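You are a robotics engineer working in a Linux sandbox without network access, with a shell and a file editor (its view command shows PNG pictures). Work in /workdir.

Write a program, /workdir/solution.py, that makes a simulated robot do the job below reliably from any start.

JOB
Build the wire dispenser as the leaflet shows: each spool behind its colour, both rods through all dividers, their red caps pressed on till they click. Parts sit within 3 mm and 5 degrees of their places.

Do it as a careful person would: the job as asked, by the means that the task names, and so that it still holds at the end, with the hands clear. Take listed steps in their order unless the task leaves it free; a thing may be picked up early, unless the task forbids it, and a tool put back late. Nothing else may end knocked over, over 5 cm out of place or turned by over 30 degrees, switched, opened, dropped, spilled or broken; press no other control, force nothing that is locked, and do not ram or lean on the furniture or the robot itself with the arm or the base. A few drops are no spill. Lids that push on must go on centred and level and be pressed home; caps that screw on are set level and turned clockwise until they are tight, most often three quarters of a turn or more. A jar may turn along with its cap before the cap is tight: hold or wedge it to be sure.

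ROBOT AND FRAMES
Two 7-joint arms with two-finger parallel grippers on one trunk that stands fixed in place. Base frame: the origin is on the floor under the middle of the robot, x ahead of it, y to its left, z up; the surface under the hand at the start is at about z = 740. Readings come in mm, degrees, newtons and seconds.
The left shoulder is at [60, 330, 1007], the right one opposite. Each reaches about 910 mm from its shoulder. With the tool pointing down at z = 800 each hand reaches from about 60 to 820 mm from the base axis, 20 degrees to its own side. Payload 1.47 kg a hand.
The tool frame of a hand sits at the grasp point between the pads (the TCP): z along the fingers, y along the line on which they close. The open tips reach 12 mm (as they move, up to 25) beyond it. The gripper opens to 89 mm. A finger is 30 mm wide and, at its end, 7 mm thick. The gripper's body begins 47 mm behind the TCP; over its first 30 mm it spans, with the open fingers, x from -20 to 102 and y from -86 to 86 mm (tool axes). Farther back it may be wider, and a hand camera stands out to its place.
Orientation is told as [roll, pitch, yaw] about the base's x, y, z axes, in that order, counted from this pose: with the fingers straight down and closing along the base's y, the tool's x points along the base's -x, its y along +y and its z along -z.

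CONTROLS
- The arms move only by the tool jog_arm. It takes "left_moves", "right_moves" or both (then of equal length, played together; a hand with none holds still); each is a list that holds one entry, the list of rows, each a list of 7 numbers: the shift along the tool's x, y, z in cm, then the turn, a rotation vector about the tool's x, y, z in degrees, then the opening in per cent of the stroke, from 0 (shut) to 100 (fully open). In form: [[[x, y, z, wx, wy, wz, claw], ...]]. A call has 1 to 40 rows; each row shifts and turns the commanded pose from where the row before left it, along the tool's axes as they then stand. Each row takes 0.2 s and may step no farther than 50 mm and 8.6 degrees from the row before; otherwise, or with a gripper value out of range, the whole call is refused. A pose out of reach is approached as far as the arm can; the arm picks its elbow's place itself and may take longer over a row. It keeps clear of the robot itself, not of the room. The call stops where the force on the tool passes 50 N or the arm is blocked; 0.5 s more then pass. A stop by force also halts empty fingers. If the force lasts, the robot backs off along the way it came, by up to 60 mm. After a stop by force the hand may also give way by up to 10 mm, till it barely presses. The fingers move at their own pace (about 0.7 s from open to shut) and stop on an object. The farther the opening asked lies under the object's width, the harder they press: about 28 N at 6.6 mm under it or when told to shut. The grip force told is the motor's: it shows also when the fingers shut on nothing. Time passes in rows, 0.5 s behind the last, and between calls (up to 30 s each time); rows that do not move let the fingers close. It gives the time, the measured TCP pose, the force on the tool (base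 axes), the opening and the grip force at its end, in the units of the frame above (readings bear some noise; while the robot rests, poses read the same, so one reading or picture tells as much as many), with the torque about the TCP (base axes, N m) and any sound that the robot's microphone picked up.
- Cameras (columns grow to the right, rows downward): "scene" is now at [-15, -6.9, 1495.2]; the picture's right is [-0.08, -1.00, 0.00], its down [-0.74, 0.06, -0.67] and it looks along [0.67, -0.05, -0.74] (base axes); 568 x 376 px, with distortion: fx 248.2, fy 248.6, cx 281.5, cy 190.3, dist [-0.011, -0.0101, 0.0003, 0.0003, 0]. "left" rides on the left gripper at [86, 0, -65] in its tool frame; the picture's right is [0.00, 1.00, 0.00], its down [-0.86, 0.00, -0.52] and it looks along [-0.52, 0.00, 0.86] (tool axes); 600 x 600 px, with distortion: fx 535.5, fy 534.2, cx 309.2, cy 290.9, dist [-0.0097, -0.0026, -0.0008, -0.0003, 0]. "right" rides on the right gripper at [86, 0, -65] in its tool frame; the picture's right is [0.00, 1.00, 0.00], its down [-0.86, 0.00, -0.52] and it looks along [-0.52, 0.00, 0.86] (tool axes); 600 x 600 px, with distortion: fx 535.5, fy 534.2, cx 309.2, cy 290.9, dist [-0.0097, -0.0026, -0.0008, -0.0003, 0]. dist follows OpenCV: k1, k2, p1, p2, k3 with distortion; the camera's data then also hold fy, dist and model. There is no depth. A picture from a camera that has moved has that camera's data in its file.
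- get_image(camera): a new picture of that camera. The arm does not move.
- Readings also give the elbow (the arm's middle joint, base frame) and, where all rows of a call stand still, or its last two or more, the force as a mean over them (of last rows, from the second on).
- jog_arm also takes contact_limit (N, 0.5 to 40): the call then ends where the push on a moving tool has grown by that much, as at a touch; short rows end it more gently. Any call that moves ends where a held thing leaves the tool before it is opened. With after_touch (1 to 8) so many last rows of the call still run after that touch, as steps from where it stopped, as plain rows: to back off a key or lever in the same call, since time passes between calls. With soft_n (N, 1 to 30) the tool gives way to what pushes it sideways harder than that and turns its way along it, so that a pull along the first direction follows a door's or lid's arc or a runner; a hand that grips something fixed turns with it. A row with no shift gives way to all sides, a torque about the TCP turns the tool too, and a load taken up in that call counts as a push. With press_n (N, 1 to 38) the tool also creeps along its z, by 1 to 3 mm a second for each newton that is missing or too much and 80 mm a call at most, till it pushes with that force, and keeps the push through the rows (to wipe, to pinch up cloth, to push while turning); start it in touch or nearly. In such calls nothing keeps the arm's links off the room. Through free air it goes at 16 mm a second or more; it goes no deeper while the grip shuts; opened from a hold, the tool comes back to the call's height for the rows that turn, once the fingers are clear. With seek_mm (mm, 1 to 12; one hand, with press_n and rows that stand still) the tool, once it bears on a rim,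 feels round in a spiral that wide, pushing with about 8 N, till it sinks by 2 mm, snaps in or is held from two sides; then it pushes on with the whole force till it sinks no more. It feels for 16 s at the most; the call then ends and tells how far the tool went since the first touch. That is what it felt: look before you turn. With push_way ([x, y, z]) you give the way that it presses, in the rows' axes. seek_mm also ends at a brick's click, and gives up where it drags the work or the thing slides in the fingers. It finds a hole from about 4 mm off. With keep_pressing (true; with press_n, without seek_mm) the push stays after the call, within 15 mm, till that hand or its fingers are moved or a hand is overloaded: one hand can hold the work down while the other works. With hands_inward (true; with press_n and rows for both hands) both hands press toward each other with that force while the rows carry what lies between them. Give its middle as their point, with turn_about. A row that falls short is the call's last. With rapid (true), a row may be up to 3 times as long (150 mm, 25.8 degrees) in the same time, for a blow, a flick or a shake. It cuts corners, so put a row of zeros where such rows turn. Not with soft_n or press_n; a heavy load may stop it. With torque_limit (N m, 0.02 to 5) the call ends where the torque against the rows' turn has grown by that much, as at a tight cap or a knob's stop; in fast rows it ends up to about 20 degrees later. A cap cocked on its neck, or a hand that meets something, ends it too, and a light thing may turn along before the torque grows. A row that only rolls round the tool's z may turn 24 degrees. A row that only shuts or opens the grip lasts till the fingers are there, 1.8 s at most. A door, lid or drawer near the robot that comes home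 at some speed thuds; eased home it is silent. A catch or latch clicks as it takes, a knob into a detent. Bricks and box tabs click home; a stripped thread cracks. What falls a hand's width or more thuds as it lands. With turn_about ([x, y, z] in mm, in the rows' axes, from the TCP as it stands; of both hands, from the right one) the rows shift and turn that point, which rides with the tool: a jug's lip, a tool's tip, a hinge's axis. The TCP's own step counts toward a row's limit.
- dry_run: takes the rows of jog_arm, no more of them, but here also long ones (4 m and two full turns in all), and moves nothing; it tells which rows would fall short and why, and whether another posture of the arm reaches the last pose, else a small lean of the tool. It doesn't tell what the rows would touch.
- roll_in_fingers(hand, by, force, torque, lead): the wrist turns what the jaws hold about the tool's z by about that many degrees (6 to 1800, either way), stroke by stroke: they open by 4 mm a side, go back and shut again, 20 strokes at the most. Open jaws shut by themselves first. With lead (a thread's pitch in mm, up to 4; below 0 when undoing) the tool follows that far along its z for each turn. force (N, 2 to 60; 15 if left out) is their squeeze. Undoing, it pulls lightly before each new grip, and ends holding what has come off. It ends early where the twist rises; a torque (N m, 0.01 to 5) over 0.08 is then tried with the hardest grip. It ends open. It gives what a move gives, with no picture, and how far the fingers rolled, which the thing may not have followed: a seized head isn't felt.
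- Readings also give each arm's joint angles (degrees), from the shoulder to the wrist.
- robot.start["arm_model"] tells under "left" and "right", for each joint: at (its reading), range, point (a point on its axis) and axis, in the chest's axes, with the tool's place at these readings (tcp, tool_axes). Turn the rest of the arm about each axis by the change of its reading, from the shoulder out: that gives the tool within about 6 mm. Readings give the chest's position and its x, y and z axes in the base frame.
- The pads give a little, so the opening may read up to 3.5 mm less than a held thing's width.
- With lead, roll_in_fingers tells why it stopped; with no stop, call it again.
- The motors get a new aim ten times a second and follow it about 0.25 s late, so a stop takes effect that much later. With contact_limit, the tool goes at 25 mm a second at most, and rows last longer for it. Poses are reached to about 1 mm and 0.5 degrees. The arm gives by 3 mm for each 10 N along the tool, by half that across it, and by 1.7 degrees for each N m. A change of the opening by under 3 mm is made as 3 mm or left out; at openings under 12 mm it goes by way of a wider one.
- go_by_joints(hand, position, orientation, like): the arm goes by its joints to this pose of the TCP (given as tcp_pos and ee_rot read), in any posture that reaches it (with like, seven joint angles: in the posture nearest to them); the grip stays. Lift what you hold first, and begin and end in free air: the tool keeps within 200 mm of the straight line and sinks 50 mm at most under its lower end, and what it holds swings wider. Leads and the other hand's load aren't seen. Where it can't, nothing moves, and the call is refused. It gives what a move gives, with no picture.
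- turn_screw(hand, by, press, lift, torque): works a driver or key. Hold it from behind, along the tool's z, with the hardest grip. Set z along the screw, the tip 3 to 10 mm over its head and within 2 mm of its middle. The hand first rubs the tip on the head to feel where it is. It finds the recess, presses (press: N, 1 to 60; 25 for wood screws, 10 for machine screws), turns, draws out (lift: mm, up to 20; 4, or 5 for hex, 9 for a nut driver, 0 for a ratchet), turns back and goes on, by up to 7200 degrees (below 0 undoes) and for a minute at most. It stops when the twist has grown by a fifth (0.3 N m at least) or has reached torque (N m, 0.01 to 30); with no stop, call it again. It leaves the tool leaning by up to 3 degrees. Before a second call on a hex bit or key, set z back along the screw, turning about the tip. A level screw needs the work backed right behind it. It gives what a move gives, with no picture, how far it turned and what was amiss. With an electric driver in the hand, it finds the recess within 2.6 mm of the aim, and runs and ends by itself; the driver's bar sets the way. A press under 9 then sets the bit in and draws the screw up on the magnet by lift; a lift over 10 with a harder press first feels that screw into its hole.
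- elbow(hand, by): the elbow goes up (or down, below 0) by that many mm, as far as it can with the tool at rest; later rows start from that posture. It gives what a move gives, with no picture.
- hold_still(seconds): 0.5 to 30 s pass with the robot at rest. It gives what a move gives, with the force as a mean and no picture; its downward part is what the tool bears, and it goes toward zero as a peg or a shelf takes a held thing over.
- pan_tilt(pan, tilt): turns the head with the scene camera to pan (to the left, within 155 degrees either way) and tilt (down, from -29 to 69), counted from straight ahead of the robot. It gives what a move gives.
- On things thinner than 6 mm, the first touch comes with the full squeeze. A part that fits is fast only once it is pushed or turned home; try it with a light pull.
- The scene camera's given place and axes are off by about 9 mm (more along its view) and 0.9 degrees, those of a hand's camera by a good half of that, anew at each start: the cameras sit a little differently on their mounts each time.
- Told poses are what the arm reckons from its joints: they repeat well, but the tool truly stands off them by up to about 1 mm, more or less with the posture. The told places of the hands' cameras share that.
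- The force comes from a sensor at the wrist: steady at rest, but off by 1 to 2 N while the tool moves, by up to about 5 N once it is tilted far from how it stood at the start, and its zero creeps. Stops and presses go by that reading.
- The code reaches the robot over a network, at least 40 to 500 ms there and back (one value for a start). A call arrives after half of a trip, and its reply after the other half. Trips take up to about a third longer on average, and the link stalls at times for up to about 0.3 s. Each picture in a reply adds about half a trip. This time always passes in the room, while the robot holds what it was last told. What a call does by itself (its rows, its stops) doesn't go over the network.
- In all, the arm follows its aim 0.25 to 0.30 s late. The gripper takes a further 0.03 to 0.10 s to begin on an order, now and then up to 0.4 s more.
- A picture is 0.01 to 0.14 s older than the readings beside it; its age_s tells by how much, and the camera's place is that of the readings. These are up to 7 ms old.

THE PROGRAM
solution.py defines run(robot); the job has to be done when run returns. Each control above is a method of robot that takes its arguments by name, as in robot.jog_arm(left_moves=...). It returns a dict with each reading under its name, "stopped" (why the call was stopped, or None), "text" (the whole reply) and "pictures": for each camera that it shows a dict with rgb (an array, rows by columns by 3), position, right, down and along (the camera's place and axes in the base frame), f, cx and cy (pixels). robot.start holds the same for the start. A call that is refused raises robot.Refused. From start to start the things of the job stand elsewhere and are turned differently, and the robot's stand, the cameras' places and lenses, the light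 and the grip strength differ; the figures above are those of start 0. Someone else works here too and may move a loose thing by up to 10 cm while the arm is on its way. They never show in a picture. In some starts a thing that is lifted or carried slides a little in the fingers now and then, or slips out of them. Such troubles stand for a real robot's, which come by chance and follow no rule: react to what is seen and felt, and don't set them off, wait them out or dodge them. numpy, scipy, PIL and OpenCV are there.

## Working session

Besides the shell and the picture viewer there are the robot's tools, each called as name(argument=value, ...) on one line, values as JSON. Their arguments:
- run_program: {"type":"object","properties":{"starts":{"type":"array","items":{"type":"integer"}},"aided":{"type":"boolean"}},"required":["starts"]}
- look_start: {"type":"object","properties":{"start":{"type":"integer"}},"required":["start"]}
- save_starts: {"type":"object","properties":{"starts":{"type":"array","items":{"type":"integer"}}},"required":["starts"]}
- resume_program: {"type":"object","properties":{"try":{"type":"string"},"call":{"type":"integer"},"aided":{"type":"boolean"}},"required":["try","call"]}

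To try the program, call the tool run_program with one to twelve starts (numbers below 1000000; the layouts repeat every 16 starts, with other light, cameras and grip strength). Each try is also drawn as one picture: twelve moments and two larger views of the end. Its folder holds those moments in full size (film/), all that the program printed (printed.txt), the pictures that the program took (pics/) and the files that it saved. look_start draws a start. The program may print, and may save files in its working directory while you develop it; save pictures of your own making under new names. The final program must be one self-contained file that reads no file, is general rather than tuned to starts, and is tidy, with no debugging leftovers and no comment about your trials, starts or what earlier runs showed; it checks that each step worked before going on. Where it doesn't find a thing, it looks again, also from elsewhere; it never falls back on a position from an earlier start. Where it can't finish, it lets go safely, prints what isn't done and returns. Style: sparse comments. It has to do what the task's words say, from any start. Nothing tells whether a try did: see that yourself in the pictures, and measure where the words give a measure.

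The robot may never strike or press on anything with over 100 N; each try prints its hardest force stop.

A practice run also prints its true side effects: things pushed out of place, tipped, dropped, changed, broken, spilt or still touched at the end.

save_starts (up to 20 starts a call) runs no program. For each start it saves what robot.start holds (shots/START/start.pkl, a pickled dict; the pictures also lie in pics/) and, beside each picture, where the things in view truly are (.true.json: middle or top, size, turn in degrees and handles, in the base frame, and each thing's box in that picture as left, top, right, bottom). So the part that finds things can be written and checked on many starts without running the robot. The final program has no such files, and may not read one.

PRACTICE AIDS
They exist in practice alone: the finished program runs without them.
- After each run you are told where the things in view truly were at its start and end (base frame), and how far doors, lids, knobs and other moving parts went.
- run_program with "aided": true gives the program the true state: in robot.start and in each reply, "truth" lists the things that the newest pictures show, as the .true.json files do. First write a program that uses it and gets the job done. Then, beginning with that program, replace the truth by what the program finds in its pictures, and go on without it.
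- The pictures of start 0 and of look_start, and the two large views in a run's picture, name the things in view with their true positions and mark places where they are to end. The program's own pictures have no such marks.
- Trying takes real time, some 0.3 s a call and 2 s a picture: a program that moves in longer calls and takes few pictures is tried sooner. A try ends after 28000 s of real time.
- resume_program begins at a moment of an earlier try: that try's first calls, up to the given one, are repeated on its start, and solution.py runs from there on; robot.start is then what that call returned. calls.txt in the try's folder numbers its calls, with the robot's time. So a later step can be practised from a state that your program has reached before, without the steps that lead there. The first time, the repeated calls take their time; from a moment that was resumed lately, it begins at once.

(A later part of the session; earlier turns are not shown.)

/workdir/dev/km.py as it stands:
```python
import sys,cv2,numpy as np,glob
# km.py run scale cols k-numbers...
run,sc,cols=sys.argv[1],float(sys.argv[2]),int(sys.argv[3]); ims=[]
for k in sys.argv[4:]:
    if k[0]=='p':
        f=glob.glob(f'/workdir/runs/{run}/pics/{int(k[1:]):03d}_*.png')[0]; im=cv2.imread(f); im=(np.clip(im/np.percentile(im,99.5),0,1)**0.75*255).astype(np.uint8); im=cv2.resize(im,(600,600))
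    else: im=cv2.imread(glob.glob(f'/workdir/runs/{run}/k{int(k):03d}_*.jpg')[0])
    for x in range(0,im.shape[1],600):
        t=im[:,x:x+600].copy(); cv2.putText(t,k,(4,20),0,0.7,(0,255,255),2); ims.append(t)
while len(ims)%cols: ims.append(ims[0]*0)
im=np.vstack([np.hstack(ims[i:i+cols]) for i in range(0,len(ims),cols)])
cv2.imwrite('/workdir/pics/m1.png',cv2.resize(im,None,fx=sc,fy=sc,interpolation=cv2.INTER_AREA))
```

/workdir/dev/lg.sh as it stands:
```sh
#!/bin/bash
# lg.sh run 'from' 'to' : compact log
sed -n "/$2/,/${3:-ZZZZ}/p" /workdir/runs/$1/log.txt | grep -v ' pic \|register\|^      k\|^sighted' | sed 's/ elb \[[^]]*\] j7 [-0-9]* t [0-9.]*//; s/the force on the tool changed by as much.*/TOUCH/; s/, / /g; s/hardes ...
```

run_program(starts=[16,17,18,19,20,21,22,23,24,25,26,27])

```text
start 16: the program ran to its end; ended at 1031 s after 571 calls; force stops 0; side effects: none; picture: runs/012_start16/film.png
truly, at the start (base frame, mm): plywood divider middle [698.0, 323.0, 787.0], turned -90.0 degrees; plywood divider middle [698.0, 286.0, 787.0], turned -90.0 degrees; plywood divider middle [698.0, 249.0, 787.0], turned -90.0 degrees; plywood divider middle [698.0, 212.0, 787.0], turned -90.0 degrees; plywood divider middle [698.0, 175.0, 787.0], turned -90.0 degrees; plywood divider middle [698.0, 138.0, 787.0], turned -90.0 degrees; red spool middle [699.0, -410.0, 771.0], turned -180.0 degrees; yellow spool middle [699.0, -260.0, 771.0], turned -180.0 degrees; green spool middle [699.0, -460.0, 771.0], turned -180.0 degrees; blue spool middle [699.0, -310.0, 771.0], turned -180.0 degrees; black spool middle [699.0, -360.0, 771.0], turned -180.0 degrees; locking rod middle [497.0, -355.0, 761.0], turned 0.0 degrees; locking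 rod middle [539.0, -355.0, 761.0], turned -180.0 degrees; rod cap middle [503.0, 200.0, 758.0], turned -173.0 degrees; rod cap middle [547.0, 200.0, 758.0], turned -173.0 degrees; dispenser base middle [588.0, -70.0, 751.0], turned -90.0 degrees
truly, at the end (base frame, mm): plywood divider middle [588.0, -156.0, 789.0], turned -90.0 degrees; plywood divider middle [588.0, -122.0, 789.0], turned -90.0 degrees; plywood divider middle [588.0, -87.0, 789.0], turned -90.0 degrees; plywood divider middle [589.0, -52.0, 789.0], turned -90.0 degrees; plywood divider middle [589.0, -17.0, 789.0], turned -90.0 degrees; plywood divider middle [589.0, 18.0, 789.0], turned -90.0 degrees; red spool middle [589.0, 1.0, 792.0], turned 180.0 degrees; yellow spool middle [589.0, -34.0, 792.0], turned -180.0 degrees; green spool middle [589.0, -70.0, 792.0], turned -180.0 degrees; blue spool middle [589.0, -105.0, 792.0], turned -180.0 degrees; black spool middle [589.0, -139.0, 792.0], turned -180.0 degrees; locking rod middle [565.0, -70.0, 818.0], turned 0.0 degrees; locking rod middle [611.0, -70.0, 818.0], turned 180.0 degrees; rod cap middle [565.0, 33.0, 818.0], turned 180.0 degrees; rod cap middle [611.0, 33.0, 818.0], turned 180.0 degrees; dispenser base middle [588.0, -70.0, 751.0], turned -90.0 degrees

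start 17: the program ran to its end; ended at 1054 s after 596 calls; force stops 0; side effects: none; picture: runs/012_start17/film.png
truly, at the start (base frame, mm): plywood divider middle [698.0, 323.0, 787.0], turned -90.0 degrees; plywood divider middle [698.0, 286.0, 787.0], turned -90.0 degrees; plywood divider middle [698.0, 249.0, 787.0], turned -90.0 degrees; plywood divider middle [698.0, 212.0, 787.0], turned -90.0 degrees; plywood divider middle [698.0, 175.0, 787.0], turned -90.0 degrees; plywood divider middle [698.0, 138.0, 787.0], turned -90.0 degrees; red spool middle [699.0, -410.0, 771.0], turned -180.0 degrees; yellow spool middle [699.0, -260.0, 771.0], turned -180.0 degrees; green spool middle [699.0, -460.0, 771.0], turned -180.0 degrees; blue spool middle [699.0, -310.0, 771.0], turned -180.0 degrees; black spool middle [699.0, -360.0, 771.0], turned -180.0 degrees; locking rod middle [497.0, -355.0, 761.0], turned 0.0 degrees; locking rod middle [539.0, -355.0, 761.0], turned -180.0 degrees; rod cap middle [503.0, 200.0, 758.0], turned -173.0 degrees; rod cap middle [547.0, 200.0, 758.0], turned -173.0 degrees; dispenser base middle [588.0, -70.0, 751.0], turned -90.0 degrees
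truly, at the end (base frame, mm): plywood divider middle [589.0, -156.0, 789.0], turned -90.0 degrees; plywood divider middle [589.0, -122.0, 789.0], turned -90.0 degrees; plywood divider middle [589.0, -87.0, 789.0], turned -90.0 degrees; plywood divider middle [589.0, -52.0, 789.0], turned -90.0 degrees; plywood divider middle [589.0, -17.0, 789.0], turned -90.0 degrees; plywood divider middle [589.0, 18.0, 789.0], turned -90.0 degrees; red spool middle [589.0, 0.0, 792.0], turned -180.0 degrees; yellow spool middle [589.0, -35.0, 792.0], turned 180.0 degrees; green spool middle [589.0, -70.0, 792.0], turned -180.0 degrees; blue spool middle [589.0, -105.0, 792.0], turned -180.0 degrees; black spool middle [589.0, -139.0, 792.0], turned -180.0 degrees; locking rod middle [565.0, -70.0, 818.0], turned 0.0 degrees; locking rod middle [611.0, -70.0, 818.0], turned 180.0 degrees; rod cap middle [565.0, 33.0, 818.0], turned 180.0 degrees; rod cap middle [611.0, 33.0, 818.0], turned 180.0 degrees; dispenser base middle [588.0, -70.0, 751.0], turned -90.0 degrees

start 18: the program ran to its end; ended at 329 s after 229 calls; force stops 0; side effects: disp divider is still touched; picture: runs/012_start18/film.png
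truly, at the start (base frame, mm): plywood divider middle [698.0, 323.0, 787.0], turned -90.0 degrees; plywood divider middle [698.0, 286.0, 787.0], turned -90.0 degrees; plywood divider middle [698.0, 249.0, 787.0], turned -90.0 degrees; plywood divider middle [698.0, 212.0, 787.0], turned -90.0 degrees; plywood divider middle [698.0, 175.0, 787.0], turned -90.0 degrees; plywood divider middle [698.0, 138.0, 787.0], turned -90.0 degrees; red spool middle [699.0, -410.0, 771.0], turned -180.0 degrees; yellow spool middle [699.0, -260.0, 771.0], turned -180.0 degrees; green spool middle [699.0, -460.0, 771.0], turned -180.0 degrees; blue spool middle [699.0, -310.0, 771.0], turned -180.0 degrees; black spool middle [699.0, -360.0, 771.0], turned -180.0 degrees; locking rod middle [497.0, -355.0, 761.0], turned 0.0 degrees; locking rod middle [539.0, -355.0, 761.0], turned -180.0 degrees; rod cap middle [503.0, 200.0, 758.0], turned -173.0 degrees; rod cap middle [547.0, 200.0, 758.0], turned -173.0 degrees; dispenser base middle [588.0, -70.0, 751.0], turned -90.0 degrees
truly, at the end (base frame, mm): plywood divider middle [585.0, -123.0, 899.0], turned -90.0 degrees; plywood divider middle [588.0, -122.0, 789.0], turned -90.0 degrees; plywood divider middle [589.0, -87.0, 789.0], turned -90.0 degrees; plywood divider middle [589.0, -52.0, 789.0], turned -90.0 degrees; plywood divider middle [588.0, -17.0, 789.0], turned -90.0 degrees; plywood divider middle [588.0, 18.0, 789.0], turned -90.0 degrees; red spool middle [699.0, -410.0, 771.0], turned -180.0 degrees; yellow spool middle [699.0, -260.0, 771.0], turned -180.0 degrees; green spool middle [699.0, -460.0, 771.0], turned -180.0 degrees; blue spool middle [699.0, -310.0, 771.0], turned -180.0 degrees; black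 spool middle [699.0, -360.0, 771.0], turned -180.0 degrees; locking rod middle [497.0, -355.0, 761.0], turned 0.0 degrees; locking rod middle [539.0, -355.0, 761.0], turned -180.0 degrees; rod cap middle [503.0, 200.0, 758.0], turned -173.0 degrees; dispenser base middle [588.0, -70.0, 751.0], turned -90.0 degrees; dispenser leaflet middle [859.0, -169.0, 873.0], turned -93.0 degrees
TROUBLE divider 5 not seated
TROUBLE divider 5 the held part is not where it should be
TROUBLE divider 5 the held part is not where it should be
FAILED Trouble('divider 5 could not be put in')

start 19: the program ran to its end; ended at 962 s after 585 calls; force stops 0; side effects: none; picture: runs/012_start19/film.png
truly, at the start (base frame, mm): plywood divider middle [748.0, 373.0, 787.0], turned -90.0 degrees; plywood divider middle [748.0, 336.0, 787.0], turned -90.0 degrees; plywood divider middle [748.0, 299.0, 787.0], turned -90.0 degrees; plywood divider middle [748.0, 262.0, 787.0], turned -90.0 degrees; plywood divider middle [748.0, 225.0, 787.0], turned -90.0 degrees; plywood divider middle [748.0, 188.0, 787.0], turned -90.0 degrees; red spool middle [749.0, -360.0, 771.0], turned -180.0 degrees; yellow spool middle [749.0, -210.0, 771.0], turned -180.0 degrees; green spool middle [749.0, -410.0, 771.0], turned -180.0 degrees; blue spool middle [749.0, -260.0, 771.0], turned -180.0 degrees; black spool middle [749.0, -310.0, 771.0], turned -180.0 degrees; locking rod middle [547.0, -305.0, 761.0], turned 0.0 degrees; locking rod middle [589.0, -305.0, 761.0], turned -180.0 degrees; rod cap middle [553.0, 250.0, 758.0], turned -173.0 degrees
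truly, at the end (base frame, mm): plywood divider middle [638.0, -107.0, 789.0], turned -90.0 degrees; plywood divider middle [638.0, -72.0, 789.0], turned -90.0 degrees; plywood divider middle [638.0, -37.0, 789.0], turned -90.0 degrees; plywood divider middle [638.0, -2.0, 789.0], turned -90.0 degrees; plywood divider middle [638.0, 33.0, 789.0], turned -90.0 degrees; plywood divider middle [638.0, 68.0, 789.0], turned -90.0 degrees; red spool middle [639.0, 50.0, 792.0], turned -180.0 degrees; yellow spool middle [639.0, 16.0, 792.0], turned 180.0 degrees; green spool middle [639.0, -20.0, 792.0], turned 180.0 degrees; blue spool middle [639.0, -55.0, 792.0], turned 180.0 degrees; black spool middle [639.0, -89.0, 792.0], turned 180.0 degrees; locking rod middle [615.0, -22.0, 818.0], turned 0.0 degrees; locking rod middle [661.0, -21.0, 818.0], turned 180.0 degrees; rod cap middle [615.0, 81.0, 818.0], turned 180.0 degrees; rod cap middle [661.0, 82.0, 818.0], turned 180.0 degrees
TROUBLE divider 5 not seated
TROUBLE the black spool the base is not where it was

start 20: the program ran to its end; ended at 216 s after 138 calls; force stops 0; side effects: none; picture: runs/012_start20/film.png
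truly, at the start (base frame, mm): plywood divider middle [698.0, 423.0, 787.0], turned -90.0 degrees; plywood divider middle [698.0, 386.0, 787.0], turned -90.0 degrees; plywood divider middle [698.0, 349.0, 787.0], turned -90.0 degrees; plywood divider middle [698.0, 312.0, 787.0], turned -90.0 degrees; plywood divider middle [698.0, 275.0, 787.0], turned -90.0 degrees; plywood divider middle [698.0, 238.0, 787.0], turned -90.0 degrees; red spool middle [699.0, -310.0, 771.0], turned -180.0 degrees; yellow spool middle [699.0, -160.0, 771.0], turned -180.0 degrees; green spool middle [699.0, -360.0, 771.0], turned -180.0 degrees; blue spool middle [699.0, -210.0, 771.0], turned -180.0 degrees; black spool middle [699.0, -260.0, 771.0], turned -180.0 degrees; locking rod middle [497.0, -255.0, 761.0], turned 0.0 degrees; locking rod middle [539.0, -255.0, 761.0], turned -180.0 degrees; rod cap middle [503.0, 300.0, 758.0], turned -173.0 degrees; rod cap middle [547.0, 300.0, 758.0], turned -173.0 degrees
truly, at the end (base frame, mm): plywood divider middle [698.0, 423.0, 787.0], turned -90.0 degrees; plywood divider middle [698.0, 386.0, 787.0], turned -90.0 degrees; plywood divider middle [698.0, 349.0, 787.0], turned -90.0 degrees; plywood divider middle [698.0, 312.0, 787.0], turned -90.0 degrees; plywood divider middle [698.0, 275.0, 787.0], turned -90.0 degrees; plywood divider middle [698.0, 238.0, 787.0], turned -90.0 degrees; yellow spool middle [699.0, -160.0, 771.0], turned -180.0 degrees; blue spool middle [699.0, -210.0, 771.0], turned -180.0 degrees; locking rod middle [497.0, -255.0, 761.0], turned 0.0 degrees; locking rod middle [539.0, -255.0, 761.0], turned -180.0 degrees; rod cap middle [503.0, 300.0, 758.0], turned -173.0 degrees; rod cap middle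 [547.0, 300.0, 758.0], turned -173.0 degrees; dispenser base middle [588.0, 30.0, 751.0], turned -90.0 degrees; dispenser leaflet middle [869.0, -16.0, 873.0], turned -84.0 degrees
FAILED Trouble('the cameras could not be checked against the base')

start 21: the program ran to its end; ended at 949 s after 582 calls; force stops 0; side effects: none; picture: runs/012_start21/film.png
truly, at the start (base frame, mm): plywood divider middle [698.0, 423.0, 787.0], turned -90.0 degrees; plywood divider middle [698.0, 386.0, 787.0], turned -90.0 degrees; plywood divider middle [698.0, 349.0, 787.0], turned -90.0 degrees; plywood divider middle [698.0, 312.0, 787.0], turned -90.0 degrees; plywood divider middle [698.0, 275.0, 787.0], turned -90.0 degrees; plywood divider middle [698.0, 238.0, 787.0], turned -90.0 degrees; red spool middle [699.0, -310.0, 771.0], turned -180.0 degrees; yellow spool middle [699.0, -160.0, 771.0], turned -180.0 degrees; green spool middle [699.0, -360.0, 771.0], turned -180.0 degrees; blue spool middle [699.0, -210.0, 771.0], turned -180.0 degrees; black spool middle [699.0, -260.0, 771.0], turned -180.0 degrees; locking rod middle [497.0, -255.0, 761.0], turned 0.0 degrees; locking rod middle [539.0, -255.0, 761.0], turned -180.0 degrees; rod cap middle [503.0, 300.0, 758.0], turned -173.0 degrees; rod cap middle [547.0, 300.0, 758.0], turned -173.0 degrees; dispenser base middle [588.0, 30.0, 751.0], turned -90.0 degrees
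truly, at the end (base frame, mm): plywood divider middle [588.0, -56.0, 789.0], turned -90.0 degrees; plywood divider middle [589.0, -22.0, 789.0], turned -90.0 degrees; plywood divider middle [589.0, 13.0, 789.0], turned -90.0 degrees; plywood divider middle [589.0, 48.0, 789.0], turned -90.0 degrees; plywood divider middle [589.0, 83.0, 789.0], turned -90.0 degrees; plywood divider middle [588.0, 118.0, 789.0], turned -90.0 degrees; red spool middle [589.0, 100.0, 792.0], turned 179.0 degrees; yellow spool middle [589.0, 66.0, 792.0], turned -180.0 degrees; green spool middle [589.0, 30.0, 792.0], turned -180.0 degrees; blue spool middle [589.0, -5.0, 792.0], turned -180.0 degrees; black spool middle [589.0, -39.0, 792.0], turned 180.0 degrees; locking rod middle [565.0, 30.0, 818.0], turned 0.0 degrees; locking rod middle [611.0, 30.0, 818.0], turned 180.0 degrees; rod cap middle [566.0, 133.0, 818.0], turned 180.0 degrees; rod cap middle [611.0, 133.0, 818.0], turned 180.0 degrees; dispenser base middle [588.0, 30.0, 751.0], turned -90.0 degrees
TROUBLE the blue spool not seated

start 22: the program ran to its end; ended at 595 s after 345 calls; force stops 0; side effects: none; picture: runs/012_start22/film.png
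truly, at the start (base frame, mm): plywood divider middle [698.0, 423.0, 787.0], turned -90.0 degrees; plywood divider middle [698.0, 386.0, 787.0], turned -90.0 degrees; plywood divider middle [698.0, 349.0, 787.0], turned -90.0 degrees; plywood divider middle [698.0, 312.0, 787.0], turned -90.0 degrees; plywood divider middle [698.0, 275.0, 787.0], turned -90.0 degrees; plywood divider middle [698.0, 238.0, 787.0], turned -90.0 degrees; red spool middle [699.0, -310.0, 771.0], turned -180.0 degrees; yellow spool middle [699.0, -160.0, 771.0], turned -180.0 degrees; green spool middle [699.0, -360.0, 771.0], turned -180.0 degrees; blue spool middle [699.0, -210.0, 771.0], turned -180.0 degrees; black spool middle [699.0, -260.0, 771.0], turned -180.0 degrees; locking rod middle [497.0, -255.0, 761.0], turned 0.0 degrees; locking rod middle [539.0, -255.0, 761.0], turned -180.0 degrees; rod cap middle [503.0, 300.0, 758.0], turned -173.0 degrees; rod cap middle [547.0, 300.0, 758.0], turned -173.0 degrees; dispenser base middle [588.0, 30.0, 751.0], turned -90.0 degrees
truly, at the end (base frame, mm): plywood divider middle [588.0, -22.0, 789.0], turned -90.0 degrees; plywood divider middle [588.0, 13.0, 789.0], turned -90.0 degrees; plywood divider middle [588.0, 48.0, 789.0], turned -90.0 degrees; plywood divider middle [588.0, 83.0, 789.0], turned -90.0 degrees; plywood divider middle [739.0, 233.0, 762.0], turned 178.0 degrees; plywood divider middle [588.0, 118.0, 789.0], turned -90.0 degrees; red spool middle [699.0, -310.0, 771.0], turned -180.0 degrees; yellow spool middle [699.0, -160.0, 771.0], turned -180.0 degrees; green spool middle [699.0, -360.0, 771.0], turned -180.0 degrees; blue spool middle [699.0, -210.0, 771.0], turned -180.0 degrees; black spool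 middle [699.0, -260.0, 771.0], turned -180.0 degrees; locking rod middle [497.0, -255.0, 761.0], turned 0.0 degrees; locking rod middle [539.0, -255.0, 761.0], turned -180.0 degrees; rod cap middle [503.0, 300.0, 758.0], turned -173.0 degrees; rod cap middle [547.0, 300.0, 758.0], turned -173.0 degrees; dispenser base middle [588.0, 30.0, 751.0], turned -90.0 degrees
SLIP divider 2 [695. 276. 937.]
SLIP divider 2 [693. 276. 938.]
TROUBLE divider 6 the fingers did not close on the part
TROUBLE divider 6 the part was not found
TROUBLE divider 6 the fingers did not close on the part
FAILED Trouble('divider 6 could not be put in')

start 23: the program ran to its end; ended at 1011 s after 601 calls; force stops 0; side effects: none; picture: runs/012_start23/film.png
truly, at the start (base frame, mm): plywood divider middle [698.0, 373.0, 787.0], turned -90.0 degrees; plywood divider middle [698.0, 336.0, 787.0], turned -90.0 degrees; plywood divider middle [698.0, 299.0, 787.0], turned -90.0 degrees; plywood divider middle [698.0, 262.0, 787.0], turned -90.0 degrees; plywood divider middle [698.0, 225.0, 787.0], turned -90.0 degrees; plywood divider middle [698.0, 188.0, 787.0], turned -90.0 degrees; red spool middle [699.0, -360.0, 771.0], turned -180.0 degrees; yellow spool middle [699.0, -210.0, 771.0], turned -180.0 degrees; green spool middle [699.0, -410.0, 771.0], turned -180.0 degrees; blue spool middle [699.0, -260.0, 771.0], turned -180.0 degrees; black spool middle [699.0, -310.0, 771.0], turned -180.0 degrees; locking rod middle [497.0, -305.0, 761.0], turned 0.0 degrees; locking rod middle [539.0, -305.0, 761.0], turned -180.0 degrees; rod cap middle [503.0, 250.0, 758.0], turned -173.0 degrees; rod cap middle [547.0, 250.0, 758.0], turned -173.0 degrees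; dispenser base middle [588.0, -20.0, 751.0], turned -90.0 degrees
truly, at the end (base frame, mm): plywood divider middle [589.0, -107.0, 789.0], turned -90.0 degrees; plywood divider middle [589.0, -72.0, 789.0], turned -90.0 degrees; plywood divider middle [589.0, -37.0, 789.0], turned -90.0 degrees; plywood divider middle [589.0, -2.0, 789.0], turned -90.0 degrees; plywood divider middle [589.0, 33.0, 789.0], turned -90.0 degrees; plywood divider middle [588.0, 68.0, 789.0], turned -90.0 degrees; red spool middle [589.0, 51.0, 792.0], turned -180.0 degrees; yellow spool middle [589.0, 15.0, 792.0], turned -180.0 degrees; green spool middle [589.0, -20.0, 792.0], turned -180.0 degrees; blue spool middle [589.0, -55.0, 792.0], turned -180.0 degrees; black spool middle [589.0, -89.0, 792.0], turned -180.0 degrees; locking rod middle [565.0, -22.0, 818.0], turned 0.0 degrees; locking rod middle [611.0, -22.0, 818.0], turned 180.0 degrees; rod cap middle [565.0, 81.0, 818.0], turned -180.0 degrees; rod cap middle [612.0, 81.0, 818.0], turned 180.0 degrees; dispenser base middle [588.0, -20.0, 751.0], turned -90.0 degrees

start 24: the program ran to its end; ended at 1057 s after 653 calls; force stops 0; side effects: disp rod is still touched; picture: runs/012_start24/film.png
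truly, at the start (base frame, mm): plywood divider middle [698.0, 323.0, 787.0], turned -90.0 degrees; plywood divider middle [698.0, 286.0, 787.0], turned -90.0 degrees; plywood divider middle [698.0, 249.0, 787.0], turned -90.0 degrees; plywood divider middle [698.0, 212.0, 787.0], turned -90.0 degrees; plywood divider middle [698.0, 175.0, 787.0], turned -90.0 degrees; plywood divider middle [698.0, 138.0, 787.0], turned -90.0 degrees; red spool middle [699.0, -410.0, 771.0], turned -180.0 degrees; yellow spool middle [699.0, -260.0, 771.0], turned -180.0 degrees; green spool middle [699.0, -460.0, 771.0], turned -180.0 degrees; blue spool middle [699.0, -310.0, 771.0], turned -180.0 degrees; black spool middle [699.0, -360.0, 771.0], turned -180.0 degrees; locking rod middle [497.0, -355.0, 761.0], turned 0.0 degrees; locking rod middle [539.0, -355.0, 761.0], turned -180.0 degrees; rod cap middle [503.0, 200.0, 758.0], turned -173.0 degrees; rod cap middle [547.0, 200.0, 758.0], turned -173.0 degrees; dispenser base middle [588.0, -70.0, 751.0], turned -90.0 degrees
truly, at the end (base frame, mm): plywood divider middle [588.0, -156.0, 789.0], turned -90.0 degrees; plywood divider middle [589.0, -122.0, 789.0], turned -90.0 degrees; plywood divider middle [589.0, -87.0, 789.0], turned -90.0 degrees; plywood divider middle [589.0, -52.0, 789.0], turned -90.0 degrees; plywood divider middle [588.0, -17.0, 789.0], turned -90.0 degrees; plywood divider middle [588.0, 18.0, 789.0], turned -90.0 degrees; red spool middle [589.0, 1.0, 792.0], turned 180.0 degrees; yellow spool middle [589.0, -35.0, 792.0], turned -180.0 degrees; green spool middle [589.0, -70.0, 792.0], turned -180.0 degrees; blue spool middle [589.0, -104.0, 792.0], turned 180.0 degrees; black spool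 middle [588.0, -139.0, 792.0], turned -179.0 degrees; locking rod middle [608.0, -266.0, 833.0], turned -1.0 degrees; locking rod middle [539.0, -355.0, 761.0], turned -180.0 degrees; rod cap middle [503.0, 200.0, 758.0], turned -173.0 degrees; rod cap middle [547.0, 200.0, 758.0], turned -173.0 degrees; dispenser base middle [588.0, -70.0, 751.0], turned -90.0 degrees
TROUBLE divider 5 not seated
TROUBLE divider 6 not seated
TROUBLE divider 6 the part was not found
TROUBLE the rear rod the fingers met something on the way down
TROUBLE the rear rod the rod does not go into its holes
TROUBLE the rear rod the rod does not go into its holes
FAILED Trouble('the rear rod could not be put in')

start 25: the program ran to its end; ended at 390 s after 223 calls; force stops 0; side effects: disp divider is still touched; picture: runs/012_start25/film.png
truly, at the start (base frame, mm): plywood divider middle [698.0, 323.0, 787.0], turned -90.0 degrees; plywood divider middle [698.0, 286.0, 787.0], turned -90.0 degrees; plywood divider middle [698.0, 249.0, 787.0], turned -90.0 degrees; plywood divider middle [698.0, 212.0, 787.0], turned -90.0 degrees; plywood divider middle [698.0, 175.0, 787.0], turned -90.0 degrees; plywood divider middle [698.0, 138.0, 787.0], turned -90.0 degrees; red spool middle [699.0, -410.0, 771.0], turned -180.0 degrees; yellow spool middle [699.0, -260.0, 771.0], turned -180.0 degrees; green spool middle [699.0, -460.0, 771.0], turned -180.0 degrees; blue spool middle [699.0, -310.0, 771.0], turned -180.0 degrees; black spool middle [699.0, -360.0, 771.0], turned -180.0 degrees; locking rod middle [497.0, -355.0, 761.0], turned 0.0 degrees; locking rod middle [539.0, -355.0, 761.0], turned -180.0 degrees; rod cap middle [503.0, 200.0, 758.0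], turned -173.0 degrees; rod cap middle [547.0, 200.0, 758.0], turned -173.0 degrees; dispenser base middle [588.0, -70.0, 751.0], turned -90.0 degrees
truly, at the end (base frame, mm): plywood divider middle [586.0, -122.0, 899.0], turned -90.0 degrees; plywood divider middle [588.0, -122.0, 789.0], turned -90.0 degrees; plywood divider middle [589.0, -87.0, 789.0], turned -90.0 degrees; plywood divider middle [588.0, -52.0, 789.0], turned -90.0 degrees; plywood divider middle [589.0, -17.0, 789.0], turned -90.0 degrees; plywood divider middle [589.0, 18.0, 789.0], turned -90.0 degrees; red spool middle [699.0, -410.0, 771.0], turned -180.0 degrees; yellow spool middle [699.0, -260.0, 771.0], turned -180.0 degrees; green spool middle [699.0, -460.0, 771.0], turned -180.0 degrees; blue spool middle [699.0, -310.0, 771.0], turned -180.0 degrees; black spool middle [699.0, -360.0, 771.0], turned -180.0 degrees; locking rod middle [497.0, -355.0, 761.0], turned 0.0 degrees; locking rod middle [539.0, -355.0, 761.0], turned -180.0 degrees; rod cap middle [503.0, 200.0, 758.0], turned -173.0 degrees; dispenser base middle [588.0, -70.0, 751.0], turned -90.0 degrees; dispenser leaflet middle [861.0, -173.0, 873.0], turned -90.0 degrees
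TROUBLE divider 5 not seated
TROUBLE divider 5 the held part is not where it should be
TROUBLE divider 5 the held part is not where it should be
FAILED Trouble('divider 5 could not be put in')

start 26: the program ran to its end; ended at 1072 s after 678 calls; force stops 0; side effects: disp rod is still touched; picture: runs/012_start26/film.png
truly, at the start (base frame, mm): plywood divider middle [698.0, 323.0, 787.0], turned -90.0 degrees; plywood divider middle [698.0, 286.0, 787.0], turned -90.0 degrees; plywood divider middle [698.0, 249.0, 787.0], turned -90.0 degrees; plywood divider middle [698.0, 212.0, 787.0], turned -90.0 degrees; plywood divider middle [698.0, 175.0, 787.0], turned -90.0 degrees; plywood divider middle [698.0, 138.0, 787.0], turned -90.0 degrees; red spool middle [699.0, -410.0, 771.0], turned -180.0 degrees; yellow spool middle [699.0, -260.0, 771.0], turned -180.0 degrees; green spool middle [699.0, -460.0, 771.0], turned -180.0 degrees; blue spool middle [699.0, -310.0, 771.0], turned -180.0 degrees; black spool middle [699.0, -360.0, 771.0], turned -180.0 degrees; locking rod middle [497.0, -355.0, 761.0], turned 0.0 degrees; locking rod middle [539.0, -355.0, 761.0], turned -180.0 degrees; rod cap middle [503.0, 200.0, 758.0], turned -173.0 degrees; rod cap middle [547.0, 200.0, 758.0], turned -173.0 degrees; dispenser base middle [588.0, -70.0, 751.0], turned -90.0 degrees
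truly, at the end (base frame, mm): plywood divider middle [588.0, -156.0, 789.0], turned -90.0 degrees; plywood divider middle [588.0, -122.0, 789.0], turned -90.0 degrees; plywood divider middle [588.0, -87.0, 789.0], turned -90.0 degrees; plywood divider middle [588.0, -52.0, 789.0], turned -90.0 degrees; plywood divider middle [588.0, -17.0, 789.0], turned -90.0 degrees; plywood divider middle [588.0, 18.0, 789.0], turned -90.0 degrees; red spool middle [589.0, 0.0, 792.0], turned 180.0 degrees; yellow spool middle [589.0, -34.0, 792.0], turned -180.0 degrees; green spool middle [589.0, -70.0, 792.0], turned 180.0 degrees; blue spool middle [589.0, -104.0, 792.0], turned -180.0 degrees; black spool middle [588.0, -139.0, 792.0], turned -180.0 degrees; locking rod middle [497.0, -355.0, 761.0], turned 0.0 degrees; locking rod middle [610.0, -325.0, 804.0], turned -157.0 degrees; rod cap middle [503.0, 200.0, 758.0], turned -173.0 degrees; rod cap middle [547.0, 200.0, 758.0], turned -173.0 degrees; dispenser base middle [588.0, -70.0, 751.0], turned -90.0 degrees
TROUBLE the rear rod the rod does not go into its holes
TROUBLE the rear rod the rod does not go into its holes
TROUBLE the rear rod the rod does not go into its holes
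FAILED Trouble('the rear rod could not be put in')

start 27: the program ran to its end; ended at 1103 s after 684 calls; force stops 0; side effects: none; picture: runs/012_start27/film.png
truly, at the start (base frame, mm): plywood divider middle [698.0, 273.0, 787.0], turned -90.0 degrees; plywood divider middle [698.0, 236.0, 787.0], turned -90.0 degrees; plywood divider middle [698.0, 199.0, 787.0], turned -90.0 degrees; plywood divider middle [698.0, 161.0, 787.0], turned -90.0 degrees; plywood divider middle [698.0, 124.0, 787.0], turned -90.0 degrees; plywood divider middle [698.0, 87.0, 787.0], turned -90.0 degrees; red spool middle [699.0, -460.0, 771.0], turned 180.0 degrees; yellow spool middle [699.0, -310.0, 771.0], turned -180.0 degrees; green spool middle [699.0, -510.0, 771.0], turned -180.0 degrees; blue spool middle [699.0, -360.0, 771.0], turned -180.0 degrees; black spool middle [699.0, -410.0, 771.0], turned 180.0 degrees; locking rod middle [497.0, -405.0, 761.0], turned 0.0 degrees; locking rod middle [539.0, -405.0, 761.0], turned -180.0 degrees; rod cap middle [503.0, 150.0, 758.0], turned -173.0 degrees; rod cap middle [547.0, 150.0, 758.0], turned -173.0 degrees; dispenser base middle [588.0, -120.0, 751.0], turned -90.0 degrees
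truly, at the end (base frame, mm): plywood divider middle [588.0, -207.0, 789.0], turned -90.0 degrees; plywood divider middle [588.0, -173.0, 789.0], turned -90.0 degrees; plywood divider middle [588.0, -138.0, 789.0], turned -90.0 degrees; plywood divider middle [588.0, -102.0, 789.0], turned -90.0 degrees; plywood divider middle [588.0, -68.0, 789.0], turned -90.0 degrees; plywood divider middle [589.0, -32.0, 789.0], turned -90.0 degrees; red spool middle [589.0, -49.0, 792.0], turned 180.0 degrees; yellow spool middle [589.0, -85.0, 792.0], turned 180.0 degrees; green spool middle [589.0, -120.0, 792.0], turned -180.0 degrees; blue spool middle [588.0, -155.0, 792.0], turned -180.0 degrees; black spool middle [587.0, -189.0, 792.0], turned -180.0 degrees; locking rod middle [565.0, -120.0, 818.0], turned 0.0 degrees; locking rod middle [611.0, -121.0, 818.0], turned 180.0 degrees; rod cap middle [565.0, -17.0, 818.0], turned 180.0 degrees; rod cap middle [611.0, -18.0, 818.0], turned 180.0 degrees; dispenser base middle [588.0, -120.0, 751.0], turned -90.0 degrees
SLIP divider 4 [694. 198. 860.]
```

```bash
cd /workdir; for r in 16 17 18 19 21 22 23 24 25 26 27; do echo "== $r: $(grep -A1 'seated' runs/012_start$r/log.txt | grep -v '^--' | paste - - | awk '{print}' | sed 's/   seated//; s/  */ /g' | tr '\n' ';' | cut -c1-1000)"; done | cut -c1-900
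```

```text
== 16:  [ 0.21 0.2 0.08 0.13 0.07 -0.04] 0.76	 k004; [ 0.1 0.19 0.04 0.23 -0. 0.12] 0.77	 k008; [ 0.26 -0.05 -0. 0.08 -0.09 0.14] 0.79	 k012; [-0.08 -0.47 0.51 -0.15 0.02 0.15] 0.69	 k016; [0.58 0.03 0.98 0.16 0.01 0.29] 0.69	 k020; [ 1.08 -0.23 1.65 -0.05 -0.44 0.07] 0.84	 k024; [ 0.37 0.82 -1.6 0.08 0. -0.07] 0.95	 k028; [ 0.4 1.15 -1.34 0.6 0. -0.22] 1.0	 k032; [ 0.46 0.62 -1.32 0.48 0. -0.11] 0.98	 k036; [ 0.35 0.68 -1.03 0.34 -0. 0.03] 0.98	 k040; [ 0.31 0.11 -1.1 -0.53 -0. -0.38] 0.9	 k044; [ 0.54 -0.63 -0.21 0.01 -0. 0.01] 0.93	 k050; [ 0.64 1.46 -0.08 0.01 -0. -0. ] 0.97	 k054; [-0.45 1.63 0.38 -0.09 0. 0.04] 1.0	 k058; [-0.27 1.33 0.13 -0.01 -0. -0.16] 1.0	 k062;
== 17:  [ 0.04 -0.06 0.05 0.15 0.11 0.05] 0.75	 k004; [-0.19 0.29 -0.3 0.13 0.24 0.02] 0.71	 k008; [-0.16 0.17 -0. 0.18 0.2 0.12] 0.7	 k012; [-0.14 -1.49 0.61 -0.83 0.01 0.34] 0.69	 k016; [-0.61 -0.12 0.47 0.02 0.46 0.32] 0.71	 k020; [-0.24 -0.32 0.49 -0.21 0.58 0.31] 0.76	 k024; [ 0.12 -0.69 -1.88 -0.68 -0. -0.43] 0.95	 k028; [ 0.35 0.2 -1.92 -0.28 0. 0.36] 0.95	 k032; [ 0.31 0.92 -1.86 0.56 0. -0.33] 0.98	 k036; [ 0.09 -0.01 -1.54 -0.5 -0. -0.57] 0.88	 k040; [ 0.3 0.32 -1.56 0.11 -0. -0.03] 0.88	 k044; [ 0.38 0.35 -0.2 0.01 0. 0.01] 0.97	 k053; [ 0.08 1.88 -0.28 0.02 -0. 0.01] 0.97	 k057; [-0.5 1.33 0.58 -0.22 0. -0.25] 1.0	 k061; [-0.2 1.28 0.17 0.07 0. 0.25] 0.96	 k065;
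== 18:  [ 0.07 0.02 -0.03 0.07 0.23 0.08] 0.75	 k004; [ 0.06 -0.03 0.28 0.21 0.02 0.14] 0.76	 k009; [-0.01 0.18 0.01 0.12 0.05 -0.03] 0.73	 k013; [ 0.15 -0.45 0.2 -0.09 -0.01 0.2 ] 0.76	 k017; [0.14 0.15 4.24 0.43 0.63 0.14] 0.73	 k021; !! Trouble('not seated')	 #205 l [583.1, -129.2, 984.2] [-3.0, 15.0, 179.4] F [-0.4, -0.3, -0.2] op 88.8 0.1 elb [210, 151, 1192] j7 43 t 298.2 ; [-0.06 -0.37 4.07 0.06 0.73 0.13] 0.74	 k022;
== 19:  [ 0.03 -0.28 0.34 -0.1 0.05 -0.21] 0.72	 k004; [ 0.33 -0.09 0.39 0.05 0.07 0.1 ] 0.76	 k008; [ 0.44 -0.11 0.35 0.12 -0.1 0.3 ] 0.74	 k012; [-0.08 -0.5 0.17 -0.13 0.2 -0.04] 0.69	 k016; [ 0.84 -0.11 4.91 0.14 0.46 0.1 ] 0.81	 k020; !! Trouble('not seated')	 #212 l [630.9, -79.9, 983.1] [-3.5, 15.5, 179.5] F [-0.3, 0.1, 0.5] op 88.8 0.1 elb [246, 189, 1190] j7 45 t 337.4 ; [ 0.43 -0.3 2.04 -0.2 0.25 0.17] 0.77	 k021; [ 0.68 -0.2 2.27 0.02 -0.42 0.18] 0.89	 k026; [ 0.56 -0.6 -0.59 -0.05 -0. 0.04] 1.0	 k030; [ 0. 1.09 -1.84 0.03 0. -0.14] 0.92	 k034; [ 0.51 0.86 -1.44 0.89 -0. 0.01] 0.93	 k039; [ 0.35 0.87 -1.68 0.44 0. -0.07] 0.95	 k043; [ 0.16 0.92 -1.63 0.63 0. -0.44] 0.85	 k048; [ 0.15 0. -0.12 0. -0. 0. ] 0.7	 k052; [-0.5 -1.99 -0.22 0. 0. 0. ] 1.0	 k056; [ 0.17 0.29 0.54 0.02 -0. -0.11] 1.0	 k060; [-0.55 -0.49 0.18 0. -0. 0.22] 1.0	 k064;
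== 21:  [ 0.08 -0.03 0.36 0.01 -0.03 0.27] 0.74	 k005; [-0.21 0.42 -0.26 0.39 0.27 -0.08] 0.73	 k009; [0.16 0.02 0.18 0.14 0.08 0.18] 0.75	 k013; [-0.1 0.14 -0.14 0.22 0.04 0.23] 0.76	 k017; [-0.04 -0.25 0.14 -0. -0.21 -0.04] 0.76	 k021; [-0.3 0.01 0.06 0.04 0.14 0.12] 0.74	 k026; [ 0.1 -0.02 -1.28 -0.32 0. -0.1 ] 0.93	 k030; [ 0.26 0.69 -1.32 0.75 0. 0.48] 0.85	 k034; [ 0.34 0.96 -1.49 0.8 -0. 0.43] 0.73	 k038; [ 0.03 -0.42 4.97 -0.1 0. 0.15] 0.76	 k042; !! Trouble('not seated')	 #370 r [609.9, -5.4, 966.6] [-0.1, 2.9, -179.6] F [0.6, -0.1, 0.4] op 88.7 0.0 elb [226, -216, 1226] j7 28 t 578.0 ; [ 0.23 0.2 -1.28 -0.46 -0. -0.3 ] 0.9	 k043; [ 0.29 0.73 -1.24 0.11 -0. 0.08] 0.88	 k047; [ 0.73 0.15 -0.1 -0. 0. -0.01] 0.97	 k052; [ 0.38 0.58 -0.19 0.01 -0. 0.01] 1.0	 k056; [-0.25 1.72 0.41 -0.32 0. -0.13] 1.0	 k060; [ 0.02 1.65 -0.02 -0.09 0. -0.22] 0.98	 k064;
== 22:  [ 0.06 -0.1 -0.08 -0.1 0.19 0.15] 0.76	 k004; [-0.13 0.44 -0.96 4.97 -1.85 0.03] 0.5	 k006; [-0.12 0.48 -1.11 4.99 -1.78 0.03] 0.51	 k008; [ 0.18 0.07 0.26 0.23 -0.16 0.09] 0.75	 k012; [-0.45 0.06 0.31 0.22 -0.03 -0. ] 0.74	 k016; [-0.09 -0.32 0.31 -0.08 -0.01 0.29] 0.77	 k020; [-0.03 -0.34 0.01 -0.13 -0.04 0.35] 0.77	 k024; [0.23 1.09 7.55 6.46 1.46 0.14] 0.47	 k026; [-0.41 0.4 1.59 -1.36 0.35 -0.13] 0.11	 k030;
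== 23:  [ 0.27 -0.24 0.11 -0.1 0.25 0.13] 0.68	 k004; [-0.17 0. 0.22 0.14 -0.18 -0.11] 0.71	 k009; [-0.29 -0.3 0.21 -0.13 -0.04 0.23] 0.71	 k013; [ 0.04 -0.15 0.19 0.02 0.2 0.5 ] 0.69	 k017; [ 0.01 -0.15 0.03 0.07 0.21 0.35] 0.73	 k022; [-0.38 -0.24 0.18 0.01 0.33 0.01] 0.7	 k026; [-0.2 1.16 -2.7 0.53 0. -0.37] 0.92	 k030; [ 0.02 0.43 -0.82 -0.15 -0. -0.2 ] 0.88	 k034; [-0.13 -1.7 -1.88 0.1 0. -0.64] 0.97	 k038; [-0.09 -0.1 -2.06 -0.05 -0. -0.96] 0.98	 k042; [-0.1 -0.21 -2.16 -0.67 -0. -1.35] 0.88	 k046; [ 0.59 -1.82 -0.22 0.01 -0. 0. ] 0.9	 k050; [ 0.49 1.25 -0.13 -0. -0. 0.01] 0.87	 k054; [ 0.52 -0.83 0.19 -0.33 0. -0.12] 0.97	 k058; [-0.64 -0.41 0.04 -0.06 0. 0.06] 0.98	 k062;
== 24:  [ 0.33 0.32 -0.12 0.13 -0.07 0. ] 0.77	 k004; [-0.07 0.48 -0.1 0.49 0.11 0.27] 0.73	 k008; [-0.04 0.09 -0.01 0.16 -0.27 0.24] 0.79	 k012; [ 0.29 -0.09 0.18 0.14 -0.05 0.35] 0.75	 k016; [-0.38 -1. 4.21 -0.25 1.08 0.24] 0.76	 k020; !! Trouble('not seated')	 #214 l [583.5, -128.2, 985.0] [-2.8, 15.0, 179.5] F [-0.1, 0.0, 0.5] op 88.8 0.1 elb [225, 168, 1194] j7 48 t 326.1 ; [-0.53 0.08 1.96 0.42 0.83 0.29] 0.77	 k021; [ 1.33 -0.39 2.49 0.08 -0.5 -0.42] 0.82	 k025; !! Trouble('not seated')	 #245 l [577.5, -155.9, 984.6] [0.1, 17.8, -179.7] F [0.2, 0.2, 0.4] op 88.8 0.1 elb [217, 161, 1194] j7 51 t 373.5 ; [ 0.75 -0.29 2.41 0.13 -0.06 -0.25] 0.81	 k026; [ 0.78 -0.14 1.53 0.26 -0.2 -0.14] 0.83	 k028; [-0.03 -0.11 -2.45 0.01 -0. -0.71] 0.88	 k032; [ 0.25 -0.76 -0.72 -0.29 -0. -0.14] 1.0	 k036; [-0.24 -0.42 -2.66 -0.63 -0. -0.63] 0.98	 k040; [-0.18 -0.27 -2.49 -0.38 -0. -0.83] 0.83	 k045
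== 25:  [ 0.3 -0.1 0.03 0.01 0.11 0.09] 0.7	 k004; [ 0.13 0.13 0.21 0.3 -0.03 0.19] 0.77	 k008; [-0.22 0.13 0.18 0.28 0.13 0.2 ] 0.77	 k012; [ 0.23 -0.21 0.29 0.08 -0.01 0.15] 0.71	 k016; [-0.83 -0.28 3.82 -0.01 1.23 0.27] 0.76	 k020; !! Trouble('not seated')	 #199 l [583.0, -127.6, 983.2] [-2.7, 14.8, 179.9] F [0.4, 0.1, 0.0] op 88.8 0.0 elb [209, 153, 1194] j7 44 t 348.9 ; [-1.13 -0.61 3.62 -0.26 1.4 0.24] 0.72	 k021;
== 26:  [ 0.44 -0.11 0.4 0.01 0.14 0.03] 0.74	 k004; [ 0.07 0.06 0.32 0.21 -0.21 0.11] 0.8	 k008; [ 0.44 0.06 0.14 0.19 -0.23 0.01] 0.82	 k012; [-0.2 -0.01 0.15 0.27 0.06 0.14] 0.72	 k016; [-0.09 0.4 2.18 0.47 0.63 0.16] 0.86	 k020; [ 0.2 -0.21 1.31 0.1 -0.01 0.1 ] 0.87	 k024; [ 0.23 0.31 -1.92 0.49 0. -1.08] 0.93	 k028; [ 0.42 0.58 -1.66 0.09 -0. 0.11] 0.95	 k032; [ 0.19 -0.89 -1.8 -0.28 -0. -0.33] 0.98	 k036; [ 0.11 -0.49 -1.79 -0.29 -0. -0.27] 0.95	 k040; [-0.05 0.51 -1.63 0.62 -0. 0.68] 0.88	 k047;
== 27:  [-0.1 0.28 0.03 0.21 0.38 0.1 ] 0.71	 k004; [0.18 0.21 0.24 0.47 0.04 0.09] 0.76	 k008; [-0.48 -0.69 0.94 -0.25 0.06 -0.12] 0.67	 k012; [ 0.06 0.85 -3.94 2.24 -2.57 0.07] 0.55	 k014; [-0.61 -0.68 0.9 -0.36 0.6 0.44] 0.71	 k019; [ 0.58 0.13 0.5 0.27 -0.37 0.13] 0.82	 k023; [ 0.52 0.5 1.66 0.45 -0.12 -0.14] 0.8	 k027; [ 0.59 -0.51 -1.62 -0.26 -0. -0.04] 1.0	 k031; [ 0.41 0.88 -0.52 -0.05 0. 0.02] 1.0	 k035; [ 0.36 1.14 -0.44 -0.37 0. 0. ] 0.92	 k039; [-0.03 -0.07 -1.17 -0.91 -0. -0.91] 1.0	 k046; [ 0.01 0.38 -0.99 -0.2 -0. -0.22] 0.86	 k050; [-0.1 0.34 -0.12 -0.01 0. -0.02] 0.97	 k063; [-0.49 -0.47 -0.13 0. 0. 0.01] 0.97	 k067; [-0.49 1.15 0.36 -0.08 -0. -0.1 ] 1.0	 k071; [-0.53 0.99 0.2 -0.09 0. 0.21] 0.98	 k075;
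```

```bash
cd /workdir && grep -v '^  #' runs/012_start20/log.txt | head -20; W=170 dev/lg.sh 012_start26 '== the rear rod' | head -50
```

```text
  elbow left 8 -> -7 1 [-53. -37.   8. 141.   5.  76. 133.]
  elbow left 37 -> 10 12 [-116.  -97.   43.  122.   67.  133.  116.]
  elbow right 4 -> -10 2 [-57. -16.  12. 121.   3.  74. 133.]
  elbow right 41 -> 13 12 [-118.  -91.   46.  120.   65.  127.  113.]
  elbow left 5 -> -4 2 [-122. -104.   36.  113.   80.  145.  127.]
  refused
  elbow left 4 -> -6 2 [-122. -103.   36.  110.   77.  144.   74.]
  refused
  elbow right 19 -> 0 7 [-127. -107.   31.  113.   84.  150.  126.]
  refused
  elbow right 20 -> -22 12 [ -0. -11.  11. 119.  -1.  75. 138.]
  elbow left 2 -> -3 1 [ -97. -104.   41.  105.  100.  112.   -9.]
base found [587.92  34.25 762.     0.     0.     0.1 ]
  elbow left 5 -> -2 2 [ -99. -105.   39.  100.  105.  111.   -4.]
  elbow left 7 -> -8 12 [-21. -26.  29. 134.  13.  49.   1.]
  elbow left 7 -> -14 3 [  1. -27.  -4. 138.  -1.  53.  -3.]
base found [587.38  35.62 762.     0.     0.     0.21]
  elbow right 0 -> -34 7 [ 13. -24.   5. 144.  -7.  39.  23.]
base found [587.57  35.55 762.     0.     0.     0.2 ]
  elbow right 2 -> -35 5 [ 31.  24.   1.  96.   6.  46. -23.]
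== the rear rod call 381
  #382 r [494.2 -332.3 1041.0] [-0.4 27.5 179.8] F [0.5 -0.6 -1.4] op 88.9 0.0 
  #383 r [477.6 -359.5 1058.7] [-0.1 30.9 179.9] F [0.6 -0.5 -1.7] op 88.9 0.0 
  #385 r [514.3 -356.7 956.8] [0.0 26.3 127.5] F [0.3 -0.4 -2.6] op 88.9 0.1 
  #386 r [539.9 -355.2 883.6] [-0.2 22.9 90.0] F [0.0 -0.4 -1.9] op 88.9 0.1 
  near [ 539.55 -445.37  756.81    0.53   -0.     -0.01] 0.78
  #388 l [541.4 74.9 1002.8] [-0.2 -0.6 -131.5] F [-0.6 -0.1 0.2] op 88.9 0.1 
  #389 l [610.7 -82.7 987.5] [-0.2 -14.3 -89.9] F [-0.2 -0.1 -0.6] op 88.9 0.0 
  #390 r [539.9 -375.4 820.3] [0.0 -0.3 90.0] F [-0.2 0.2 -0.4] op 16.7 0.2 
  hover [ 539.58 -446.01  753.68    1.76   -0.      0.01] [0.79 0.76]
  #392 r [539.6 -375.5 785.2] [0.1 -0.3 90.0] F [-0.1 0.3 -0.3] op 16.7 0.1 
  #393 r [539.4 -375.5 772.0] [0.0 -0.3 90.0] F [0.3 0.5 -0.1] op 16.7 0.0 
  #394 r [539.4 -375.6 771.9] [0.0 -0.1 90.0] F [0.3 -0.1 -0.2] op 5.7 27.0 
  #395 r [539.9 -376.0 789.6] [0.1 -0.1 89.9] F [-0.1 0.4 -1.2] op 5.7 26.6 
  #396 r [539.4 -375.1 835.9] [0.1 -0.1 90.0] F [0.1 -0.3 -0.8] op 5.7 27.1 
  #397 r [610.1 -323.5 835.8] [0.1 -0.1 90.0] F [0.2 0.0 -0.9] op 5.7 27.1 
  #398 r [611.1 -305.0 836.1] [0.1 -0.1 89.9] F [0.1 0.4 -0.4] op 5.7 26.6 
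  elbow left 23 -> -18 4 [ 40.  40. -13.  59.  22.  75. 116.]
  #400 l [611.2 -82.6 987.9] [-0.2 -14.3 -89.9] F [-0.1 0.0 -0.3] op 88.9 0.1 
  #401 l [610.4 -83.1 987.2] [0.0 -13.9 -90.0] F [-0.3 -0.1 -0.3] op 88.9 0.0 
  #402 l [526.1 -93.7 973.1] [-0.3 -21.2 -50.1] F [-0.1 -0.2 -0.3] op 88.9 0.1 
   held [-0.44 -1.46  6.78  0.03  0.01 -0.42] at [  22.99 -306.56   63.28    0.03    0.11   -0.04] [(0.99) (0.92)]
  #404 r [610.1 -294.5 829.0] [0.1 -0.1 89.9] F [0.5 0.3 -1.0] op 5.7 26.4 
  #406 l [612.1 -83.0 987.9] [-0.1 -14.2 -90.5] F [-0.2 -0.1 -0.4] op 88.9 0.0 
   held [-0.99  2.02  3.62 -0.37  0.   -0.19] at [  21.35 -294.36   60.01   -0.34    0.11   -0.35] [(0.87) (0.97)]
  #408 l [590.6 57.0 980.5] [-0.1 -14.2 -90.5] F [-0.2 -0.1 -0.4] op 88.9 0.0 
  #409 r [611.2 -292.1 826.2] [0.0 -0.6 90.4] F [0.0 0.3 -0.6] op 5.7 27.0 
   entry [  -0.04 -199.59   -0.11]
  #410 r [612.2 -277.6 826.7] [0.0 -0.8 90.4] F [-0.2 -0.5 1.7] op 5.7 26.6 
  #411 r [611.5 -231.5 827.2] [0.0 -0.7 90.3] F [0.2 0.5 -0.1] op 5.7 27.1 stopped in row 20 (right hand): TOUCH
   ended [  -0.23 -138.97    0.77]
  #412 r [610.8 -296.7 826.9] [0.0 -0.6 90.4] F [0.1 0.5 -0.8] op 5.7 26.6 
  #413 l [612.1 -83.3 988.1] [0.0 -14.2 -90.5] F [0.0 0.2 -0.2] op 88.9 0.0 
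  #415 l [526.1 -93.7 972.9] [-0.1 -21.1 -50.5] F [-0.1 0.0 -0.2] op 88.9 0.2 
   held [ 0.68  0.04  2.34 -0.28 -0.    0.18] at [  23.78 -296.26   59.44   -0.13    0.01    0.37] [(0.96) (0.84)]
  #417 l [589.5 56.4 980.6] [0.2 -14.3 -90.3] F [-0.2 0.1 -0.3] op 88.9 0.1 
  #418 r [610.0 -292.4 825.1] [0.0 -0.6 89.8] F [0.1 0.6 -0.7] op 5.7 26.5 
   entry [  -0.68 -199.76    1.14]
  #419 r [610.2 -277.8 825.6] [0.0 -0.9 89.9] F [0.0 0.3 0.6] op 5.7 26.6 
  #420 r [609.8 -246.1 826.1] [0.0 -0.8 89.8] F [0.4 0.1 0.6] op 5.7 26.7 stopped in row 15 (right hand): TOUCH
   ended [  -1.2  -153.44    1.9 ]
  #421 r [609.6 -296.6 825.3] [0.0 -0.6 89.8] F [0.4 0.6 -0.7] op 5.7 26.3 
  #422 l [526.0 -94.0 973.5] [0.0 -21.0 -50.3] F [-0.2 -0.1 -0.2] op 88.9 0.1 
  #424 l [611.5 -83.0 988.0] [0.2 -14.2 -90.4] F [-0.3 0.0 -0.3] op 88.9 0.1 
   held [-0.16 -0.8   3.35 -0.54 -0.    0.01] at [  22.45 -297.08   61.29   -0.66    0.01   -0.11] [(0.88) (0.9)]
  #426 l [589.1 56.9 980.4] [0.2 -14.2 -90.3] F [-0.2 -0.1 -0.4] op 88.9 0.0 
  #427 r [611.1 -292.4 822.1] [0.0 -1.2 89.8] F [0.0 0.6 -0.8] op 5.7 27.2 
   entry [   0.82 -200.64    0.75]
  #428 r [611.5 -284.5 821.9] [0.0 -1.1 89.8] F [0.4 -1.1 -0.9] op 5.7 27.3 stopped in row 9 (right hand): TOUCH
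   ended [   1.15 -192.74    0.67]
```

```bash
cd /workdir && ls runs/012_start26/k04[89]* runs/012_start26/k05[0-2]*; python3 dev/km.py 012_start26 0.7 4 48 49 50 52
```

```text
runs/012_start26/k048_approach.jpg
runs/012_start26/k049_measure.jpg
runs/012_start26/k050_measure.jpg
runs/012_start26/k051_measure.jpg
runs/012_start26/k052_measure.jpg
```

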